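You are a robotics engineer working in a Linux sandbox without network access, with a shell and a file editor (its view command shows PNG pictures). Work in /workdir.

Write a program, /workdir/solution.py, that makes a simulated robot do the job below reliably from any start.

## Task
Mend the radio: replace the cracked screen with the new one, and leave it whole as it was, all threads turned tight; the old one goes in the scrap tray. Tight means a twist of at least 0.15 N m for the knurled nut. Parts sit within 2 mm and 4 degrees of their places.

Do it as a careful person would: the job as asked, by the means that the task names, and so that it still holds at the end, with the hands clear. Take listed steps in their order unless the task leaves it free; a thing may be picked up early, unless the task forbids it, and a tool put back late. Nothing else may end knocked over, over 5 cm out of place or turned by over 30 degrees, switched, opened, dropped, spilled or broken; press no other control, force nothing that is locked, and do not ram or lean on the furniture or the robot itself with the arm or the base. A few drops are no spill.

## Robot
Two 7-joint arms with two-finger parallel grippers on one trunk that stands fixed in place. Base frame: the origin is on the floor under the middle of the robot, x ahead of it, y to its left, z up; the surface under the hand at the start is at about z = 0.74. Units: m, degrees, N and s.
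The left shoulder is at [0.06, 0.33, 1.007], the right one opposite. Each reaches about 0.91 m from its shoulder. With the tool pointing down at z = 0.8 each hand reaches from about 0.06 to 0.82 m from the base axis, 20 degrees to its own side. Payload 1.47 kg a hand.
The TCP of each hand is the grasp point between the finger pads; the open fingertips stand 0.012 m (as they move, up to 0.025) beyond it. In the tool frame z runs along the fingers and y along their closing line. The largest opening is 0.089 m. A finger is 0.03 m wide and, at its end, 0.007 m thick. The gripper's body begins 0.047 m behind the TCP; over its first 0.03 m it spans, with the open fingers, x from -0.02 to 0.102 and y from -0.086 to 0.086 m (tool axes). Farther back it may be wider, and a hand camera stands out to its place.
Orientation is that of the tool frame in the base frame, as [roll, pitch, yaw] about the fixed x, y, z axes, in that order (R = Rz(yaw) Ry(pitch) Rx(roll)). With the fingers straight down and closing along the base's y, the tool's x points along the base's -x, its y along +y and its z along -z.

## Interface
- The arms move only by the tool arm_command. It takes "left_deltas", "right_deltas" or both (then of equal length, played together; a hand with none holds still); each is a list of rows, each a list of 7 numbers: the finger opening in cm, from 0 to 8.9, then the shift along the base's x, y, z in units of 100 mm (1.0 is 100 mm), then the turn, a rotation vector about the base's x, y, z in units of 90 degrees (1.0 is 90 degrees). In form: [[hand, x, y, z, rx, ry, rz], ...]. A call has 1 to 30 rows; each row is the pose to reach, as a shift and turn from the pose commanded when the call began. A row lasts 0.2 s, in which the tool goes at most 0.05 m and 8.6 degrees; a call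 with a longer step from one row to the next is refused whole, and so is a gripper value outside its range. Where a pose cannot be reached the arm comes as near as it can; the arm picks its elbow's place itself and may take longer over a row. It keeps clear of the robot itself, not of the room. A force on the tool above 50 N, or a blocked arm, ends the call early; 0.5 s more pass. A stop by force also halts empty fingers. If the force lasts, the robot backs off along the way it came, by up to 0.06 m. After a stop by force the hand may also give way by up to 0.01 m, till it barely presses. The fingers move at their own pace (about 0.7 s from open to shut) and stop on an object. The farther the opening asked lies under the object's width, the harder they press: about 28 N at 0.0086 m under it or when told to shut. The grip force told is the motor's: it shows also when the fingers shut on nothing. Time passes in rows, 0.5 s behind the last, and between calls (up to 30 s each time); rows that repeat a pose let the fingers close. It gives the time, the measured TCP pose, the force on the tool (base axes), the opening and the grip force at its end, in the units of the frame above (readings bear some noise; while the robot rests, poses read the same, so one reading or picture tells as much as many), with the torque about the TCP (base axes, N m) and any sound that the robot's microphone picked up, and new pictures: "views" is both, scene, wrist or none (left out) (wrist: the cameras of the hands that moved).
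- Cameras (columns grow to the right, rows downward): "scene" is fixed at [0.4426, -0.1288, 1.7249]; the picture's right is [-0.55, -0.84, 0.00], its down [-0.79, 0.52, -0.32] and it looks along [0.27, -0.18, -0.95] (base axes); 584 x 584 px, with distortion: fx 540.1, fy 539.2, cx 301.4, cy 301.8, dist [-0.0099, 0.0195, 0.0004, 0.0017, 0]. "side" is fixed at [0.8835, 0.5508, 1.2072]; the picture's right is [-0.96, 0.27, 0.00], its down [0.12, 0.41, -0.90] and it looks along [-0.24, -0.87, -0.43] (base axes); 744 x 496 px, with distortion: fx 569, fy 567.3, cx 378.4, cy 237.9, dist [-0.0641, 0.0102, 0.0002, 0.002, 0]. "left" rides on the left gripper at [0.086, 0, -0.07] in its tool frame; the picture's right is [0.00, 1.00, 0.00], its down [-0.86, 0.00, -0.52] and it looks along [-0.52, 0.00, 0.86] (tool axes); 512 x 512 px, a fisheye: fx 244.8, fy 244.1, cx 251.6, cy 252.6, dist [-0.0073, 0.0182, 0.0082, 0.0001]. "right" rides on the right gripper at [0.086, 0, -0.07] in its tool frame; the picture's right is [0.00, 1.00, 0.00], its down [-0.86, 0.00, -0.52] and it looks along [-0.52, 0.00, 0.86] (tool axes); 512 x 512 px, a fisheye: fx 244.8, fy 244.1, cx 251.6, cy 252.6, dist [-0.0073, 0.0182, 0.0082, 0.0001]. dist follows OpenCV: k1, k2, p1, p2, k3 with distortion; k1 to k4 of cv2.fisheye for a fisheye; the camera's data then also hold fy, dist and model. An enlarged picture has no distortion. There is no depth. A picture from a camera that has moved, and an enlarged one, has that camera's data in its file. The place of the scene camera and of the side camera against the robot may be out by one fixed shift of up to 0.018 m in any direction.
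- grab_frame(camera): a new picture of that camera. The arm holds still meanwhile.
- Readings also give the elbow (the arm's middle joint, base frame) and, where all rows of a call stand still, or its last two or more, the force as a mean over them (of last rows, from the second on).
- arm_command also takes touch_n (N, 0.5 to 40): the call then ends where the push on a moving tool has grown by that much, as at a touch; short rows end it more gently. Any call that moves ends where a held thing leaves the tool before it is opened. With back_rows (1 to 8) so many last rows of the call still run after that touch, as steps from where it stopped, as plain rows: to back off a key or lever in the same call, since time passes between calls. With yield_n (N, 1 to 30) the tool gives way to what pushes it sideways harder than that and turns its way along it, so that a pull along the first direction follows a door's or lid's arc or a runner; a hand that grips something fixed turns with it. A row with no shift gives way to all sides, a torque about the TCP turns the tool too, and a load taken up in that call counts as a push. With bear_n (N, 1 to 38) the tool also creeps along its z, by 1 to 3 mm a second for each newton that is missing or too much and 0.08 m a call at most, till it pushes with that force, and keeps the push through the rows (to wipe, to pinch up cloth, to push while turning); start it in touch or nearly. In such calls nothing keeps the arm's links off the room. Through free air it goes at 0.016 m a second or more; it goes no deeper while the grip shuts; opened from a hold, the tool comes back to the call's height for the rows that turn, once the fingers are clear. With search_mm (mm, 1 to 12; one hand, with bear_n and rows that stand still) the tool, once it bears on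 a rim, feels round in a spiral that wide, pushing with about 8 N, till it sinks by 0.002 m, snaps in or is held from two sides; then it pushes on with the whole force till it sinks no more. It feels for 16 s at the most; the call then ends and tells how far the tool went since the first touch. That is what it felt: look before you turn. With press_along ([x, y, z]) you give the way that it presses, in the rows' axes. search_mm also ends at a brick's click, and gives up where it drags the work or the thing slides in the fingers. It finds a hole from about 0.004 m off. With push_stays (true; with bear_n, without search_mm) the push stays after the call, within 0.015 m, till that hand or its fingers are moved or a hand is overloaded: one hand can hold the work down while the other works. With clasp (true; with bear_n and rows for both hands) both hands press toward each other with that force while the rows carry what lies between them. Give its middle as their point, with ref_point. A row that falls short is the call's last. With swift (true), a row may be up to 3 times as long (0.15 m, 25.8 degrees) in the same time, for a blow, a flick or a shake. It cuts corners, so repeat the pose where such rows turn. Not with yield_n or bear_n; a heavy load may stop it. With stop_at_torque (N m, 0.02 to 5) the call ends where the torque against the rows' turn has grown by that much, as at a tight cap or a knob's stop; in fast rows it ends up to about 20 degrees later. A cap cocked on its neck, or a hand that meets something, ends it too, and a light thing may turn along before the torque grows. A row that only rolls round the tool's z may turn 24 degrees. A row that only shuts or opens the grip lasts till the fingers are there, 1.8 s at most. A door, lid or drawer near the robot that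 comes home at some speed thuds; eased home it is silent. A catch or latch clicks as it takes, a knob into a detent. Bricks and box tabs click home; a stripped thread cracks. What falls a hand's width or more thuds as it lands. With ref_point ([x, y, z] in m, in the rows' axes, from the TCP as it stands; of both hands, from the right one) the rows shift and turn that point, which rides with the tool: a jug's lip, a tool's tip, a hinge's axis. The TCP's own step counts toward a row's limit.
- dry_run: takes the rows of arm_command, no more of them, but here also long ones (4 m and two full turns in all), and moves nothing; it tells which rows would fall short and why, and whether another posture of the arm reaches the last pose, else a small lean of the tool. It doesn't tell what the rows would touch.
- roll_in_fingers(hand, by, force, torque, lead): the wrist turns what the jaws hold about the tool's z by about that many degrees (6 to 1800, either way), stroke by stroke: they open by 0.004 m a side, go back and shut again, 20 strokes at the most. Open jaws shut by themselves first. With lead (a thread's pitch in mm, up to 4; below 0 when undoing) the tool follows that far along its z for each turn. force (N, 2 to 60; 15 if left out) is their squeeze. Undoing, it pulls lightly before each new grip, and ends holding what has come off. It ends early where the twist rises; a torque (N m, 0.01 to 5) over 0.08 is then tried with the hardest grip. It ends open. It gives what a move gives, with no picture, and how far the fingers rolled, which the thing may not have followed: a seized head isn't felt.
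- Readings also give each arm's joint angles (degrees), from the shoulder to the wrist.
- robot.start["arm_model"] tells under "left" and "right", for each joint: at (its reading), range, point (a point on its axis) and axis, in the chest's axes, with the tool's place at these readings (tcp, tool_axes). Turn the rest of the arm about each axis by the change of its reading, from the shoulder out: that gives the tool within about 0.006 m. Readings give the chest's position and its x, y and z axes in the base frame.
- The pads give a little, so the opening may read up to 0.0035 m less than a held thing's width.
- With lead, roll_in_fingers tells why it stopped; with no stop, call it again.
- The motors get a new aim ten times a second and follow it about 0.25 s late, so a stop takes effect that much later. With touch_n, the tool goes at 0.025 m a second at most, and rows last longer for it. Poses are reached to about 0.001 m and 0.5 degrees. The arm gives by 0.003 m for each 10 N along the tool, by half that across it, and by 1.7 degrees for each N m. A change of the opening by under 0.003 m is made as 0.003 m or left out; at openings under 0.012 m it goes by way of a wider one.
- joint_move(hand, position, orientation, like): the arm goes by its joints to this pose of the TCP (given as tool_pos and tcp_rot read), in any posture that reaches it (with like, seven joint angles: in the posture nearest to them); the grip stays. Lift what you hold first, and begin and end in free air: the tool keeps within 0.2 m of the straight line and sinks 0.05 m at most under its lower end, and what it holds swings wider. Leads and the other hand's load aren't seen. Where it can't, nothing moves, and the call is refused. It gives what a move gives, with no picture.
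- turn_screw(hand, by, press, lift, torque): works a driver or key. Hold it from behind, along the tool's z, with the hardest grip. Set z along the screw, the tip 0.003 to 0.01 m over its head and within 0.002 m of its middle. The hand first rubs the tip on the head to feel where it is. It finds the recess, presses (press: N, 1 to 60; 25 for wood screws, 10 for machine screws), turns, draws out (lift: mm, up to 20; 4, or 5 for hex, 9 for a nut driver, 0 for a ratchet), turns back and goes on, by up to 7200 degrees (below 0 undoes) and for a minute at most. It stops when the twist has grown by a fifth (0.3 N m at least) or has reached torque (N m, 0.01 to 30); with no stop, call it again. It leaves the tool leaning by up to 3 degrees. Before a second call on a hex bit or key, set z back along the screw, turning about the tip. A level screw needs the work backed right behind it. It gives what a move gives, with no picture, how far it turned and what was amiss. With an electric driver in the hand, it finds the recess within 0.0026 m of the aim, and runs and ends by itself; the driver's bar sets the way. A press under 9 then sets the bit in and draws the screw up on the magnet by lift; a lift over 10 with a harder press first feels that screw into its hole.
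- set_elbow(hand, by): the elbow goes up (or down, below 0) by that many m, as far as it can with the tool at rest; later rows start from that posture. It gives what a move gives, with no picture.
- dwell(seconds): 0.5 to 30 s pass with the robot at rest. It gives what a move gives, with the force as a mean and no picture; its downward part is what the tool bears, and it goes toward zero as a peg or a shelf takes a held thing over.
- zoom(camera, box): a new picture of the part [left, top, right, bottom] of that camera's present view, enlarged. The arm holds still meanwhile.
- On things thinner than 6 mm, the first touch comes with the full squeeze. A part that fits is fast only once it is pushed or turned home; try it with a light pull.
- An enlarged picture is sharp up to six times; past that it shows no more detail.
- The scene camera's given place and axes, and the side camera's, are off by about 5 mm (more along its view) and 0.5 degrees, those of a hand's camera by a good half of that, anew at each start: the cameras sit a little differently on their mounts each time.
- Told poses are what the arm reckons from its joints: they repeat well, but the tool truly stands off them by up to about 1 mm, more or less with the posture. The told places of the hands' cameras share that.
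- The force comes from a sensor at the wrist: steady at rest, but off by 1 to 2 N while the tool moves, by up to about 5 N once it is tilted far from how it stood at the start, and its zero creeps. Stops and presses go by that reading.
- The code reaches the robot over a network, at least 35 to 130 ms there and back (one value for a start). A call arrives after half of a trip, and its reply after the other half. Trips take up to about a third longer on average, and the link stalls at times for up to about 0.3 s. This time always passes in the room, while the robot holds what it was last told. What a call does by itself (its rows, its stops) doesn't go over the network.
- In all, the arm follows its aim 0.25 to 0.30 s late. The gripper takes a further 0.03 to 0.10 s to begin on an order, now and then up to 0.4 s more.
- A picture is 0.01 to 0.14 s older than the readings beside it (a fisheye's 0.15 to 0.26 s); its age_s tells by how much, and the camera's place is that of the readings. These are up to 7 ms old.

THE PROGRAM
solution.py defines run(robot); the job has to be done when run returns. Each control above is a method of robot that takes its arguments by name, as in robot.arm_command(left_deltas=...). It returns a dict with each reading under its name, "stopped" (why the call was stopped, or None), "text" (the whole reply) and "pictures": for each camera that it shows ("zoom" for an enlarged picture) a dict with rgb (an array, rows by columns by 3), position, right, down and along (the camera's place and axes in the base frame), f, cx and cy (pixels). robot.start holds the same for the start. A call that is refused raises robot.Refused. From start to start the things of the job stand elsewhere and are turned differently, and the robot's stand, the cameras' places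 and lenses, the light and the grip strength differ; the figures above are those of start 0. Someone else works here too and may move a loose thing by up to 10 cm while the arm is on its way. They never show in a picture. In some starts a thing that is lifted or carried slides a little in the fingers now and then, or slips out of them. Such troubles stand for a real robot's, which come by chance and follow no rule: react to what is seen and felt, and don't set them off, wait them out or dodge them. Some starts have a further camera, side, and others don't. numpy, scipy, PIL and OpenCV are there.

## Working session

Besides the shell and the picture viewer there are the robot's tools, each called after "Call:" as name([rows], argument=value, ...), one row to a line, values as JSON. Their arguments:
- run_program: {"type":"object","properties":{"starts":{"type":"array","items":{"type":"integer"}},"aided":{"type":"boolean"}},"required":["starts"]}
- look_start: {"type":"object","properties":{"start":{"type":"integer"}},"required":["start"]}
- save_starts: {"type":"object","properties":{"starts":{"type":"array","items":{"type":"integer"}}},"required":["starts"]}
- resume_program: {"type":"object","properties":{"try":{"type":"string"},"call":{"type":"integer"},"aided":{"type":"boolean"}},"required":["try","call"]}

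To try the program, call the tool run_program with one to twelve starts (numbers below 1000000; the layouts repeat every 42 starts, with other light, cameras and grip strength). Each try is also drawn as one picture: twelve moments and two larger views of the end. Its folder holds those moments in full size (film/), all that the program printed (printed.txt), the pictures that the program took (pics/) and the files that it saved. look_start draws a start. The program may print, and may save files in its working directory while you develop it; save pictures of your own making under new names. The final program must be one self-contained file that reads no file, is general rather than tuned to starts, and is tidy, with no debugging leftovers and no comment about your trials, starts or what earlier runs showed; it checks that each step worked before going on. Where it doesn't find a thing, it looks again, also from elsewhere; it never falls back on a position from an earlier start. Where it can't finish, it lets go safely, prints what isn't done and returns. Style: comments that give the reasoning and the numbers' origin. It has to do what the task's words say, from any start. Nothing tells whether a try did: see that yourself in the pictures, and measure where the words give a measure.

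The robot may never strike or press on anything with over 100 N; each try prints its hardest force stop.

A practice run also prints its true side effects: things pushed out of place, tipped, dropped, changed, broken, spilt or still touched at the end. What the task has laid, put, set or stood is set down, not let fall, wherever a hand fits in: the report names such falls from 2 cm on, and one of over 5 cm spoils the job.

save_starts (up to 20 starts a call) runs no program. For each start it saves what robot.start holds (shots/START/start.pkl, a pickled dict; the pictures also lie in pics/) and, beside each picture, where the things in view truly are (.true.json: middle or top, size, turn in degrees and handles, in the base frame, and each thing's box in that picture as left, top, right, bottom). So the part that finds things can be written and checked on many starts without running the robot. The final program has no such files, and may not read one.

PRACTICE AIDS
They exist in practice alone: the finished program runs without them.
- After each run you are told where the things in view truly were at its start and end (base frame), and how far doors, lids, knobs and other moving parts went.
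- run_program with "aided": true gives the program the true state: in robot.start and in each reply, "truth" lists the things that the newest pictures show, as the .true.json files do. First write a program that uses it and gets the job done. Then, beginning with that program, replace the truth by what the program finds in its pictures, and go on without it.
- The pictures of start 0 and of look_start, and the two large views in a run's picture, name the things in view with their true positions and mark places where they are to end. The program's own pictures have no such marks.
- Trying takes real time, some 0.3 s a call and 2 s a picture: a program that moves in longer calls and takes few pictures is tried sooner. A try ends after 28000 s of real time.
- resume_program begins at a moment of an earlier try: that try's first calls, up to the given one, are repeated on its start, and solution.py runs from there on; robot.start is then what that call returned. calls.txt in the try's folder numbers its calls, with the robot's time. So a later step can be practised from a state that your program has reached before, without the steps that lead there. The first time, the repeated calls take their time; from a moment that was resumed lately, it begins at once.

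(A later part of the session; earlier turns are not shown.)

```bash
cd /workdir && ls && cat src/a_vision.py
```

```text
build.sh
dev
lg.py
mont.py
old
pics
runs
shots
solution.py
src
start0
tab.py
v
"""Mends the radio: takes it apart, scraps the cracked screen, fits the new one and screws it together again.

The order is that of the instruction sheet on the table, backward and then forward: two knurled nuts, face plate,
screen frame, screen. Things are found by their colour in wide pictures and then measured by fitting their edges in
enlarged pictures of the hand's camera. A part and its seat are measured by the same camera from the same place, so
that most errors of the arm and of the camera cancel. The right hand does the work; the left one only carries what
lies beyond the right one's reach.

Lengths are in metres and angles in degrees, unless a comment says otherwise.
"""
from functools import partial
from itertools import product

import cv2
import numpy as np
from numpy.linalg import inv, norm
from scipy.optimize import least_squares
from scipy.spatial.transform import Rotation

MM = 0.001
TABLE = 0.74  # the table's height, from the robot's description
UP = np.array([0.0, 0.0, 1.0])
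STILL = np.zeros(3)


# ---------------------------------------------------------------- poses (4 x 4 matrices)

def pose(x=0.0, y=0.0, z=0.0, yaw=0.0, pitch=0.0, roll=0.0):
    T = np.eye(4)
    T[:3, :3] = Rotation.from_euler('xyz', [roll, pitch, yaw], degrees=True).as_matrix()
    T[:3, 3] = x, y, z
    return T


def nudge(v):
    """The pose of a shift (m) and a rotation vector (rad)."""
    T = np.eye(4)
    T[:3, :3] = Rotation.from_rotvec(v[3:]).as_matrix()
    T[:3, 3] = v[:3]
    return T


def apply(T, points):
    return np.asarray(points) @ T[:3, :3].T + T[:3, 3]


def moved(T, shift, turn=STILL):
    """T shifted, and turned about its own origin by a rotation vector, both in base axes."""
    T = T.copy()
    T[:3, 3] += shift
    T[:3, :3] = Rotation.from_rotvec(turn, degrees=True).as_matrix() @ T[:3, :3]
    return T


def yaw_of(T):
    return np.degrees(np.arctan2(T[1, 0], T[0, 0]))


def level(T, z):
    """T laid level at the height z."""
    return pose(*T[:2, 3], z, yaw_of(T))


def wrap(degrees):
    return (degrees + 180) % 360 - 180


def rotvec(A, B):
    """The turn from pose A to pose B, in base axes."""
    return Rotation.from_matrix(B[:3, :3] @ A[:3, :3].T).as_rotvec(degrees=True)


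def distance(A, B):
    return norm(A[:3, 3] - B[:3, 3])


def angle(A, B):
    return norm(rotvec(A, B))


def lean(A, B):
    """The angle between the z axes of two poses."""
    return np.degrees(np.arccos(min(A[:3, 2] @ B[:3, 2], 1)))


# ---------------------------------------------------------------- what the things look like

# The paints, as log(R / G), log(B / G) and log(G) less those of the teal mat in the same picture: the light and the
# camera's colour cast drop out of that difference. 'board' is the green circuit board.
COLOURS = {'mat': (0, 0, 0), 'pale': (0.33, -0.04, 0.1), 'dark': (0.36, 0.03, -1.1), 'blue': (-0.1, 0.7, -0.5),
           'brass': (0.58, -0.75, -0.1), 'red': (1.5, 0, -1.05), 'board': (-0.3, -0.5, -0.4)}

# Mixes of R, G and B that are higher on each paint than on whatever lies next to it.
WHITE, BLACK = np.array([1.0, 0, 0]), np.array([0, -0.5, -0.5])
BLUE, BRASS, RED = np.array([0, -1.0, 1]), np.array([1.0, 0, -1]), np.array([1.0, -1, 0])


class Loop:
    """An edge of a thing: a level rounded rectangle (all in mm) with the paint `mix` inside, or outside of a hole.

    `others` are (inset, height) of further edges of the same wall; the one that stands out most makes the outline.
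    Of a `bare` loop only the side that faces away from the camera is used, as the near side shows too little."""

    def __init__(self, size, radius, z, mix, at=(0, 0), others=(), bare=False, hole=False):
        half = np.array(size) / 2 - radius
        points, normals = [], []
        for quarter, signs in enumerate([(1, 1), (-1, 1), (-1, -1), (1, -1)]):
            centre = at + half * signs
            count = int(radius * np.pi / 2)  # a point for each mm of a corner, and for each 1.5 mm of a side
            for turn in (quarter + (np.arange(count) + 0.5) / max(count, 1)) * np.pi / 2:
                normals.append(np.array([np.cos(turn), np.sin(turn)]))
                points.append(centre + radius * normals[-1])
            normal = np.round([np.cos((quarter + 1) * np.pi / 2), np.sin((quarter + 1) * np.pi / 2)])
            along, length = np.array([-normal[1], normal[0]]), 2 * half[quarter % 2]
            for s in np.linspace(1, length - 1, int(length / 1.5)):
                normals.append(normal)
                points.append(centre + radius * normal + s * along)
        self.points = np.c_[points, np.full(len(points), z)] * MM
        self.normals = np.c_[normals, np.zeros(len(points))]
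        self.levels = np.array([self.points] + [self.points - self.normals * inset * MM + UP * (height - z) * MM
                                                for inset, height in others])
        self.mix, self.bare, self.hole = -mix if hole else mix, bare, hole

    def outline(self, eye):
        """The points that stand out against the background as seen from `eye`, and which of them are of use."""
        ray, sign = self.levels - eye, -1 if self.hole else 1
        outermost = (sign * (ray * self.normals).sum(-1) / abs(ray[..., 2])).argmax(0)
        facing = sign * (ray[0] * self.normals).sum(-1) < 0
        return self.levels[outermost, np.arange(len(outermost))], ~(facing & self.bare)


def ring(diameter, z, mix, **more):
    return Loop((diameter, diameter), diameter / 2, z, mix, **more)


class Shape:
    """A thing's looks, with the origin in the middle of its underside.

    It looks the same after a turn by `period` (0: round). Its first `area` loops bound the face that has its colour.
    `posts` are loops that are not looked for, but that stand in the fingers' way."""

    def __init__(self, size, colour, period, area, loops, posts=()):
        self.size, self.colour, self.period = np.array(size) * MM, colour, period
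        self.area, self.loops = loops[:area], loops
        self.tops = np.concatenate([loop.points for loop in (*loops, *posts)])
        self.top = loops[0].points[0, 2]
        self.radius = np.hypot(*self.size[:2]) / 2
        self.large = self.radius > 0.05

    def nearest(self, T, reference):
        """Of the poses that look the same as T, the one turned least from the reference."""
        turn = wrap(yaw_of(reference) - yaw_of(T))
        return T @ pose(yaw=round(turn / self.period) * self.period if self.period else turn)


# All sizes are measured on the things themselves. The radio's x runs from its left to its right stick, its y from
# the screen to the handle.
PLATE = Shape((170, 150, 34), 'pale', 360, 4, [
    Loop((170, 150), 12, 16, WHITE, others=[(0, 0)]),
    Loop((45, 45), 0, 16, WHITE, at=(-46, 14), bare=True, hole=True),  # the windows for the sticks and the screen
    Loop((45, 45), 0, 16, WHITE, at=(46, 14), bare=True, hole=True),
    Loop((61, 41), 0, 16, WHITE, at=(0, -46), bare=True, hole=True)],
    posts=[Loop((14, 22), 0, 34, WHITE, at=(0, 4))])  # the lug to lift it by
BODY = Shape((170, 150, 66), 'dark', 360, 1, [
    Loop((170, 150), 12, 26, BLACK, bare=True),
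    ring(38.2, 43.5, WHITE, at=(-46, 14)), ring(34, 43.5, WHITE, at=(-46, 14), hole=True),  # rings round the sticks
    ring(38.2, 43.5, WHITE, at=(46, 14)), ring(34, 43.5, WHITE, at=(46, 14), hole=True)],
    posts=[ring(10, 66, WHITE, at=(-46, 14)), ring(10, 66, WHITE, at=(46, 14)),  # sticks, studs and handle
           ring(6, 52, BRASS, at=(-64, -50)), ring(6, 52, BRASS, at=(64, -50)),
           Loop((90, 40), 10, 18, WHITE, at=(0, 95))])
FRAME = Shape((65, 45, 17.5), 'blue', 180, 2, [
    Loop((65, 45), 2, 12, BLUE, others=[(0, 0), (2.5, 17.5)]),
    Loop((47, 27), 0, 17.5, BLUE, others=[(0, 15)], hole=True)])
SCREEN = Shape((52, 32, 19), 'pale', 180, 1, [Loop((45.9, 25.9), 0, 19, WHITE)],  # the window in its dark bezel
               posts=[Loop((52, 32), 0, 19, BLACK)])
NUT = Shape((24.5, 24.5, 14), 'brass', 0, 1, [
    ring(23.6, 14, BRASS, others=[(-0.33, 13.4)], bare=True), ring(6.6, 14, BRASS, hole=True)])
TRAY = Shape((130, 100, 25), 'red', 180, 1, [Loop((130, 100), 8, 25, RED, others=[(0, 0)])])


# ---------------------------------------------------------------- pictures

def grid(centre, half, z, step):
    xs, ys = (c + np.arange(-round(h / step), round(h / step) + 1) * step for c, h in zip(centre, half))
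    return np.stack(np.meshgrid(xs, ys, [z], indexing='ij'), -1)[:, :, 0]


class View:
    """A picture with its camera. Boxes in `blockers` (pose, low corner, high corner) hide what lies behind them."""

    def __init__(self, picture, camera=None, mat=None, blockers=()):
        self.picture, self.blockers = picture, blockers
        self.rgb = cv2.GaussianBlur(picture['rgb'].astype(np.float32), (0, 0), 0.7)  # against the grain
        told = np.array([picture[key] for key in ('right', 'down', 'along', 'position')]).T
        self.camera = np.r_[told, [[0, 0, 0, 1]]] if camera is None else camera
        self.mat = self.mat_tone() if mat is None else mat

    def mat_tone(self):
        """The mat's tone: it covers most of the table ahead of the robot, and has far less red than green."""
        points = grid((0.55, -0.05), (0.25, 0.45), TABLE, 5 * MM)
        tones = self.tones(points)[self.shows(points)]
        teal = tones[(tones[:, 0] < -0.2) & (abs(tones[:, 1]) < 0.25)]
        return np.median(teal if len(teal) > 100 else tones, axis=0)

    def project(self, points):
        """Pixels of points in the base frame, by OpenCV's lens models."""
        camera, picture = self.camera, self.picture
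        x, y, z = np.moveaxis((points - camera[:3, 3]) @ camera[:3, :3], -1, 0)
        k = picture.get('dist')
        if picture.get('model') == 'fisheye':
            r = np.maximum(np.hypot(x, y), 1e-9)
            t = np.arctan2(r, z)
            scale = t * np.polyval([k[3], k[2], k[1], k[0], 1], t * t) / r
            a, b = x * scale, y * scale
        else:
            a, b = x / np.maximum(z, 1e-6), y / np.maximum(z, 1e-6)
            if k is not None:
                r2 = np.minimum(a * a + b * b, 2)  # the polynomial would fold far points back into the picture
                scale = np.polyval([k[4], k[1], k[0], 1], r2)
                a, b = (a * scale + 2 * k[2] * a * b + k[3] * (r2 + 2 * a * a),
                        b * scale + 2 * k[3] * a * b + k[2] * (r2 + 2 * b * b))
        return np.stack([picture['cx'] + picture['f'] * a, picture['cy'] + picture.get('fy', picture['f']) * b], -1)

    def shows(self, points):
        """Which points lie in the picture and behind no blocker."""
        pixels = self.project(points)
        seen = ((pixels > 2) & (pixels < np.array(self.rgb.shape[1::-1]) - 3)).all(-1)
        seen &= (points - self.camera[:3, 3]) @ self.camera[:3, 2] > 0
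        for T, low, high in self.blockers:
            eye = apply(inv(T), self.camera[:3, 3])
            ray = apply(inv(T), points) - eye + 1e-12
            a, b = (low - eye) / ray, (high - eye) / ray
            enter, leave = np.minimum(a, b).max(-1), np.maximum(a, b).min(-1)
            seen &= ~((enter < leave) & (leave > 0) & (enter < 1))
        return seen

    def sample(self, pixels):
        pixels = pixels.astype(np.float32)
        return cv2.remap(self.rgb, pixels[..., 0], pixels[..., 1], cv2.INTER_LINEAR)

    def tones(self, points):
        """log(R / G), log(B / G) and log(G) at a grid of points."""
        logs = np.log(self.sample(self.project(points)) + 4)  # the 4 keeps the grain of black places small
        return np.stack([logs[..., 0] - logs[..., 1], logs[..., 2] - logs[..., 1], logs[..., 1]], -1)

    def colours(self, points):
        """The name of the colour at a grid of points, or '' where unseen. Brightness counts less, for the shadows."""
        tones = (self.tones(points) - self.mat)[..., None, :]
        nearest = (((tones - list(COLOURS.values())) * [1, 1, 0.3]) ** 2).sum(-1).argmin(-1)
        return np.where(self.shows(points), np.array(list(COLOURS))[nearest], '')


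def candidates(view, shape, z, centre, half, count):
    """Rough poses (score, pose), best first: where the shape's colour fills its face and not a 4 mm band round it."""
    step = 2 * MM if shape.large or max(half) > 0.2 else MM
    points = grid(centre, np.array(half) + shape.radius, z + shape.top, step)
    colours = view.colours(points)
    found = ((colours == shape.colour) + 0.4 * (colours == '')).astype(np.float32)  # unseen: neither for nor against
    n, band = int((shape.radius + 8 * MM) / step), np.ones((2 * round(4 * MM / step) + 1,) * 2, np.uint8)
    best, best_yaw = np.full(found.shape, -1.0), np.zeros(found.shape)
    for yaw in np.arange(0, shape.period or 1, 3 if shape.large else 6):
        inside, holes = np.zeros((2, 2 * n + 1, 2 * n + 1), np.uint8)
        for loop in shape.area:
            corners = np.round((apply(pose(yaw=yaw), loop.points)[:, 1::-1] / step + n) * 16).astype(np.int32)
            cv2.fillPoly(holes if loop.hole else inside, [corners], 1, shift=4)
        rim = cv2.dilate(inside, band) - inside + holes
        inside -= holes
        score = cv2.filter2D(found, -1, inside / inside.sum() - rim / rim.sum(), borderType=cv2.BORDER_CONSTANT)
        best_yaw[score > best] = yaw
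        best = np.maximum(best, score)
    result = []
    for _ in range(count):
        i, j = np.unravel_index(best.argmax(), best.shape)
        result.append((best[i, j], pose(*points[i, j, :2], z, best_yaw[i, j])))
        best[norm(points - points[i, j], axis=-1) < shape.radius] = -1
    return result


def match_edges(view, shape, T, span):
    """Looks across each visible edge point, `span` either way, for the strongest step of its paint.

    Returns the points in the thing's axes, their normals and found places in the picture, each step's contrast,
    and its distance from where it was expected."""
    eye = apply(inv(T), view.camera[:3, 3])
    points, normals, mixes = [], [], []
    for loop in shape.loops:
        outline, keep = loop.outline(eye)
        keep &= view.shows(apply(T, outline))
        points.append(outline[keep])
        normals.append(loop.normals[keep])
        mixes.append(np.tile(loop.mix, (keep.sum(), 1)))
    points, normals, mixes = map(np.concatenate, (points, normals, mixes))
    if len(points) < 25:  # under half a nut's outline: too little to tell anything from
        return np.zeros((0, 3)), np.zeros((0, 2)), np.zeros((0, 2)), np.zeros(0), np.zeros(0)
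    pixels = view.project(apply(T, points))
    outward = view.project(apply(T, points + normals * MM)) - pixels
    along = view.project(apply(T, points + np.cross(UP, normals) * MM)) - pixels
    across = along[:, ::-1] * [1, -1] / norm(along, axis=1, keepdims=True)
    scale = (across * outward).sum(1)
    across, scale = across * np.sign(scale)[:, None], abs(scale) / MM + 1e-9
    reach = np.clip(span * np.median(scale), 2, 100)

    # A profile in half pixels, averaged along the edge; the step is taken over 2 pixels, which covers the blur.
    steps = np.arange(-np.ceil(reach) - 2, np.ceil(reach) + 2.1, 0.5)
    lines = pixels[:, None] + across[:, None] * steps[:, None]
    rgb = sum(view.sample(lines + along[:, None] * s) for s in (-0.4, 0, 0.4)) / 3
    profile = (rgb * mixes[:, None]).sum(-1)
    fall = (profile[:, :-4] - profile[:, 4:]) / (rgb.mean((1, 2))[:, None] + 10)

    # Nearer steps are preferred, and a parabola through the peak places it between the samples.
    steps, rows = steps[2:-2], np.arange(len(points))
    peak = (fall * np.exp(-0.5 * (steps / reach) ** 2))[:, 1:-1].argmax(1) + 1
    before, top, after = (fall[rows, peak + d] for d in (-1, 0, 1))
    offset = steps[peak] + 0.5 * np.clip(0.5 * (after - before) / np.maximum(2 * top - before - after, 1e-6), -1, 1)
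    return points, across, pixels + across * offset[:, None], top, offset / scale


CONTRAST = 0.08  # the least step that counts as an edge, as a share of the brightness: well above the grain
SURE, LIKELY = 0.8, 0.6  # shares of the edges found: shadows and things in front cost a true fit up to a quarter

# How freely a fit may shift (mm) and turn (degrees) a thing along its own axes. Even a thing that lies on the table
# gets some play in height, since the tool stands off its told pose by up to 1 mm.
UNTILTED, ASKEW = (20, 20, 4, 0, 0, 10), (20, 20, 10, 10, 10, 10)
UNITS = np.array([MM] * 3 + [np.pi / 180] * 3)
NEAR, WIDE = (4, 2, 1, 0.6), (8, 4, 2, 1, 0.6)  # mm, ever narrower searches for the edges


def fit(view, shape, T, play=UNTILTED, spans=NEAR):
    """Moves the shape onto the edges in the view. Returns the share of its edges that were found, and its pose."""
    play = np.array(play) * UNITS * [1, 1, 1, 1, 1, shape.period > 0]
    x = np.zeros(6)
    for span in spans:
        points, across, found, contrast, _ = match_edges(view, shape, T @ nudge(x * play), span * MM)

        def misfit(x):
            return ((view.project(apply(T @ nudge(x * play), points)) - found) * across).sum(1)

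        slope = np.stack([(misfit(x + 1e-3 * e) - misfit(x)) / 1e-3 for e in np.eye(6)], 1)
        for tolerance in (4 * span, 2 * span, span, span):  # pixels; matches that stay far off lose their weight
            error = misfit(x)
            weight = (contrast > CONTRAST) / (1 + (error / tolerance) ** 2) ** 2 / 4
            x -= np.linalg.solve(slope.T * weight @ slope + np.eye(6), slope.T * weight @ error + x)
    *_, contrast, offset = match_edges(view, shape, T @ nudge(x * play), MM)
    found = (contrast > CONTRAST) & (abs(offset) < 0.6 * MM)
    return found.mean() if len(found) else 0.0, T @ nudge(x * play)


def best_of(fits):
    return max(fits, key=lambda found: found[0], default=(0.0, None))


def fit_askew(view, shape, T, doubt):
    """A fit that may tilt the shape. A tilt under `doubt` is taken for noise unless it fits clearly better."""
    plain = fit(view, shape, T, UNTILTED, WIDE)
    tilted = best_of(fit(view, shape, start, ASKEW, WIDE) for start in (T, plain[1]))
    return tilted if tilted[0] > plain[0] + (0.1 if lean(T, tilted[1]) < doubt else -0.02) else plain


def cracked(view, T):
    """Whether the screen at T is the cracked one: blue-black blots cover a third of its green-grey window.

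    They are some 0.25 higher in log(B / G), which a shadow hardly changes."""
    points = apply(T, grid((0, 0), (20 * MM, 10 * MM), SCREEN.top, MM))
    blue = view.tones(points)[..., 1]
    return np.percentile(blue, 90) - np.percentile(blue, 30) > 0.11


def camera_seat(sightings, z):
    """How the camera truly sits on the hand, from (told camera, seen pose) of one level thing at the height z.

    The thing must come out at the same place however the hand is rolled. Returns the camera's correction in its own
    axes, and the worst misfit in units of what a sighting is good for (0.25 mm, 0.12 degrees)."""
    play = np.array([3, 3, 3, 0.4, 0.4, 0.4]) * UNITS  # the mount's tolerance, from the robot's description
    first = sightings[0][1]

    def misfit(x):
        true = pose(first[0, 3] + x[6] * MM, first[1, 3] + x[7] * MM, z, yaw_of(first) + x[8])
        seen = [camera @ nudge(x[:6] * play) @ inv(camera) @ T for camera, T in sightings]
        errors = [np.r_[(T - true)[:3, 3] / (0.25 * MM), rotvec(true, T) / 0.12] for T in seen]
        return np.concatenate([x[:6], *errors])

    result = least_squares(misfit, np.zeros(9))
    return nudge(result.x[:6] * play), abs(result.fun).max()
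```

```bash
cd /workdir && cat src/b_arm.py
```

```text
# ---------------------------------------------------------------- one arm

class Trouble(Exception):
    """A step went wrong; a fresh look and another try may mend it."""


# From the robot's description: the camera in the tool's axes, and how far the fingertips stand beyond the TCP at
# the openings used here.
CAMERA = pose(0.086, 0, -0.07, 90, 0, -31.2)
TIP = 0.024
CLEAR = TABLE + BODY.size[2] + 0.01  # fingertips and parts travel 1 cm over the sticks, the highest things about
HIGH = 0.97  # the TCP's height for wide pictures and for swinging the elbow round


def hand(x, y, z, yaw, tilt=0.0):
    """The tool pointing down, camera toward `yaw`, with the fingertips swung that way by `tilt`."""
    return pose(x, y, z, yaw, -tilt, 180)


class Arm:
    """An arm with its camera. `aim` is the commanded pose; a held `part` lies at `held` in the tool's axes."""

    def __init__(self, robot, readings, side):
        self.robot, self.readings, self.side = robot, readings, side
        self.sense = 1 if side == 'left' else -1  # the arms are mirror images
        self.shoulder = pose(0.06, 0.33 * self.sense, 1.007)
        self.aim, self.opening = self.tool, min(self.read('grip_width'), 0.089)
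        self.part = self.held = self.width = self.idle_force = self.idle_twist = None
        self.mount = np.eye(4)
        self.first_view = View(robot.start['pictures'][side], self.camera, blockers=self.blockers())

    def read(self, name):
        return self.readings[f'{self.side}_{name}']

    @property
    def tool(self):
        return pose(*self.read('tool_pos'), *self.read('tcp_rot')[::-1])

    @property
    def camera(self):
        return self.tool @ CAMERA @ self.mount

    @property
    def wrist(self):
        """The last joint, which goes to 175 degrees either way. At 0 the camera points away from the shoulder."""
        return self.read('joint angles')[6]

    # ------------------------------------------------------------ where it can go

    def outward(self, T):
        """The direction from the shoulder to T."""
        x, y = (T - self.shoulder)[:2, 3]
        return np.degrees(np.arctan2(y, x))

    def reaches(self, T):
        """Whether the tool gets to T with the elbow and the last joint short of their ends, and not across the chest.

        By the arm's model the wrist's middle lies 0.247 m behind the TCP and 0.076 m off the tool's axis, and at
        most 0.65 m from the shoulder."""
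        arm = self.shoulder[:3, 3] - apply(T, [0, 0, -0.247])
        axial = arm @ T[:3, 2]
        stretch = np.hypot(axial, np.sqrt(max(arm @ arm - axial ** 2, 0)) - 0.076)
        return stretch < 0.635 and abs(wrap(yaw_of(T) - self.outward(T))) < 150 and self.sense * T[1, 3] > -0.25

    def above(self, T, held=None):
        """T, raised if need be till the fingertips (4 mm lower when tilted) and the held part pass over the radio."""
        held = self.held if held is None else held
        lowest = T[2, 3] - TIP - 4 * MM
        if held is not None:
            lowest = min(lowest, (T @ held)[2, 3])
        return moved(T, UP * max(CLEAR - lowest, 0))

    def serves(self, grasp, T):
        """Whether it can pick up or set down a part at T with this grasp."""
        return self.reaches(T @ grasp) and self.reaches(self.above(T @ grasp, inv(grasp)))

    def vantage(self, T):
        """A pose that looks toward T from high up and short of the instruction sheet, which leans behind the things."""
        away, outward = norm((T - self.shoulder)[:2, 3]), self.outward(T)
        out = min(away, 0.55)
        x, y, _ = apply(self.shoulder @ pose(yaw=outward), [out, 0, 0])
        return hand(x, y, HIGH, outward, np.degrees(np.arctan2(away - out, HIGH - TABLE)))

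    def viewpoint(self, shape, T):
        """A near pose that shows the shape whole and clear of the fingers, tilted only as the reach asks, or None."""
        back, height = (0.015, 0.14) if shape.large else (0.04, 0.09)
        for tilt in range(0, 61, 5):
            P = hand(*T[:2, 3], T[2, 3] + shape.top, self.outward(T), tilt) @ pose(-back, 0, -height)
            P = P @ pose(z=(P - self.above(P))[2, 3] / np.cos(np.radians(tilt)))
            if self.reaches(P):
                return P
        return None

    # ------------------------------------------------------------ moving

    def note(self, reply):
        """Takes in a reply. The pads give by 3.5 mm at most, so fingers that are shut further hold nothing."""
        self.readings.update(reply)
        stopped = reply['stopped'] or ''
        if self.part and ('left the tool' in stopped or self.read('grip_width') < self.width - 4 * MM):
            part, self.part = self.part, None
            part.pose, part.lost, self.held, self.aim = self.tool @ self.held, True, None, self.tool
            raise Trouble(f'the {part.name} slipped out of the fingers')
        return stopped

    def send(self, steps, **options):
        """Plays (shift, turn) steps from the commanded pose and keeps track of it. Returns why it stopped early."""
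        rows = [np.r_[100 * self.opening, 10 * shift, turn / 90].tolist() for shift, turn in steps]
        stopped = self.note(self.robot.arm_command(**{f'{self.side}_deltas': rows}, **options))
        shift, turn = steps[-1]
        if "row's line" in stopped and shift.any():  # after a touch the aim stays on the line, as far as the tool got
            self.aim = moved(self.aim, shift * ((self.tool - self.aim)[:3, 3] @ shift) / (shift @ shift))
        elif stopped or 'bear_n' in options:
            self.aim = self.tool
        else:
            self.aim = moved(self.aim, shift, turn)
        return stopped

    def move(self, T, step=0.04, rest=0, spin=0.0, **options):
        """Goes straight to T, turning by `spin` about the vertical on the way, and rests there for some rows.

        A row may turn by 8.6 degrees, and 22 rows of 8 keep a call's rotation vectors under half a turn."""
        start = self.aim
        shift, turn = (T - start)[:3, 3], rotvec(start, moved(T, STILL, -spin * UP))
        count = int(max(norm(shift) / step, (abs(spin) + norm(turn)) / 8)) + 1
        shares = np.r_[np.arange(1, count + 1) / count, np.ones(rest)]
        path = [moved(moved(start, shift * s, turn * s), STILL, spin * s * UP) for s in shares]
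        for first in range(0, len(path), 22):
            steps = [((P - self.aim)[:3, 3], rotvec(self.aim, P)) for P in path[first:first + 22]]
            stopped = self.send(steps, **options)
            if stopped:
                return stopped
        return ''

    def rise(self, height, **options):
        return self.move(moved(self.aim, UP * height), **options)

    def travel(self, T):
        """Goes to T, spinning whichever way round the last joint allows. Returns whether it got there."""
        spin = wrap(yaw_of(T) - yaw_of(self.aim))
        wrist = self.wrist + self.sense * (spin - self.outward(T) + self.outward(self.aim))
        if abs(wrist) > 180:
            spin -= self.sense * np.sign(wrist) * 360
        if self.move(T, step=0.025 if self.part else 0.04, rest=3, spin=spin):
            raise Trouble(f'the {self.side} arm met something on its way')
        # Poses are reached to about 1 mm and 0.5 degrees. Such a miss is mostly scatter, so only a third of it is
        # taken into the aim; a larger one means that the arm fell short.
        there = distance(T, self.tool) < 2 * MM and angle(T, self.tool) < 1.5
        self.aim = moved(T, 0.3 * (self.tool - T)[:3, 3], 0.3 * rotvec(T, self.tool)) if there else self.tool
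        return there

    def twisted(self):
        """Near the shoulder the upper arm stands upright, and the arm may leave there with its elbow swung aside."""
        _, leaning, rolled, *_ = self.read('joint angles')
        return abs(leaning) > 30 and abs(rolled) > 80

    def untwist(self):
        """Brings the elbow back on top by a move of the joints, high over the table since the tool may sag in it."""
        position = [0.5, 0.3 * self.sense, HIGH]
        self.travel(hand(*position, 0))
        self.note(self.robot.joint_move(hand=self.side, position=position, orientation=[180, 0, 0],
                                        like=[0, 0, 0, 115, 0, 65, 0]))
        self.aim = self.tool

    def go(self, T):
        """Gets clear of the things on the table, travels to T and settles there."""
        clear = self.above(self.aim)
        if clear[2, 3] > self.aim[2, 3] + 3 * MM:
            self.move(clear, step=0.015)
        far = distance(self.aim, T) > 0.05 and T[2, 3] <= HIGH
        if (self.travel(T) or self.travel(T)) and not (far and self.twisted()):
            return
        self.untwist()
        if not (self.travel(T) or self.travel(T)):
            raise Trouble(f'the {self.side} arm did not get where it was sent')

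    def lower(self, T, force, step):
        """Goes down to T. Returns False if it meets something: twice at one height, as the moving sensor is noisy."""
        height = np.inf
        while self.move(T, step=step, touch_n=force):
            if self.tool[2, 3] > height - 1.5 * MM:
                return False
            height = self.tool[2, 3]
        return True

    def feel_down(self, T, start, force):
        """Lowers a held part briskly till `start` over T, then gently till it touches or is 8 mm under T."""
        if self.lower(moved(T, start * UP), 4, 5 * MM):
            self.lower(moved(T, -8 * MM * UP), force, 2 * MM)

    def roll(self, degrees, per_row=23.9, **options):
        """Turns about the tool's axis, anticlockwise as seen from above; such a row may turn by 24 degrees."""
        count, axis = int(abs(degrees) / per_row) + 1, -self.aim[:3, 2]
        return self.send([(STILL, axis * degrees * (i + 1) / count) for i in range(count)], **options)

    def wind(self, wrist):
        """Rolls till the last joint is at about this angle; the other joints take on some 8 % of a roll."""
        self.roll(self.sense * (wrist - self.wrist) / 0.92)

    # ------------------------------------------------------------ the fingers

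    def set_fingers(self, opening):
        self.opening = opening
        self.send([(STILL, STILL)])

    def open_for(self, width):
        """Has the fingers open, with the next move, to 8.5 mm on each side of something that wide."""
        self.width, self.opening = width, width + 17 * MM

    def open(self):
        self.set_fingers(self.width + 17 * MM)

    def shut_on(self, part):
        """Shuts the fingers, noting the sensor's zero first, since it creeps."""
        self.idle_force, self.idle_twist = self.read('ft_force')[2], self.read('moment')[2]
        self.set_fingers(0.0)
        if abs(self.read('grip_width') - self.width) > 3.5 * MM:
            self.open()
            raise Trouble(f'the fingers did not shut on the {part.name}')

    def hold(self, part):
        """Lifts the part that the fingers are shut on, slowly, so that it comes off its studs or out of its well."""
        self.part, self.held, part.fitted = part, inv(self.tool) @ part.pose, False
        self.move(self.above(self.aim), step=8 * MM)

    def let_go(self):
        part, self.part = self.part, None
        part.pose, self.held = self.tool @ self.held, None
        self.open()

    def tug(self):
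        """Pulls on a nut, by 3 mm and by 3 more. Returns whether it is fast: a free one weighs under 0.5 N."""
        start = self.aim
        for _ in range(2):
            self.rise(3 * MM, rest=2)
            if self.read('ft_force')[2] < self.idle_force - 1.7:
                self.move(start)
                return True
        return False

    # ------------------------------------------------------------ the camera

    def blockers(self):
        """Boxes round the gripper's body, and round each finger's pad and linkage."""
        tool, gap = self.tool, self.read('grip_width') / 2 - MM
        boxes = [(tool, np.array([-0.04, -0.086, -0.15]), np.array([0.04, 0.086, -0.047]))]
        for T in (tool, tool @ pose(yaw=180)):
            boxes += [(T, np.array([-0.017, gap, -0.03]), np.array([0.017, gap + 0.015, 0.026])),
                      (T, np.array([-0.02, gap, -0.07]), np.array([0.02, gap + 0.041, -0.008]))]
        return boxes

    def view(self, shape=None, T=None, margin=15 * MM, past_part=True):
        """A picture from the hand's camera, enlarged round the shape at T if one is given."""
        blockers, first = self.blockers(), self.first_view
        if self.part and past_part:
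            size = self.part.shape.size * [0.5, 0.5, 1] + 2 * MM
            blockers.append((self.tool @ self.held, size * [-1, -1, 0], size))
        if shape is None:
            picture = self.robot.grab_frame(camera=self.side)['pictures'][self.side]
        else:
            # The box keeps off the fisheye's rim, and is at least a sixth of its 512 pixels: more is no sharper.
            rim = np.concatenate([loop.levels + loop.normals * margin for loop in shape.loops], None).reshape(-1, 3)
            pixels = np.clip(View(first.picture, self.camera, first.mat).project(apply(T, rim)), 50, 462)
            middle, half = (pixels.max(0) + pixels.min(0)) / 2, max(np.ptp(pixels, axis=0).max() / 2, 43)
            box = np.clip(np.r_[middle - half, middle + half], 0, 512).astype(int).tolist()
            picture = self.robot.zoom(camera=self.side, box=box)['pictures']['zoom']
        return View(picture, self.camera, first.mat, blockers)
```

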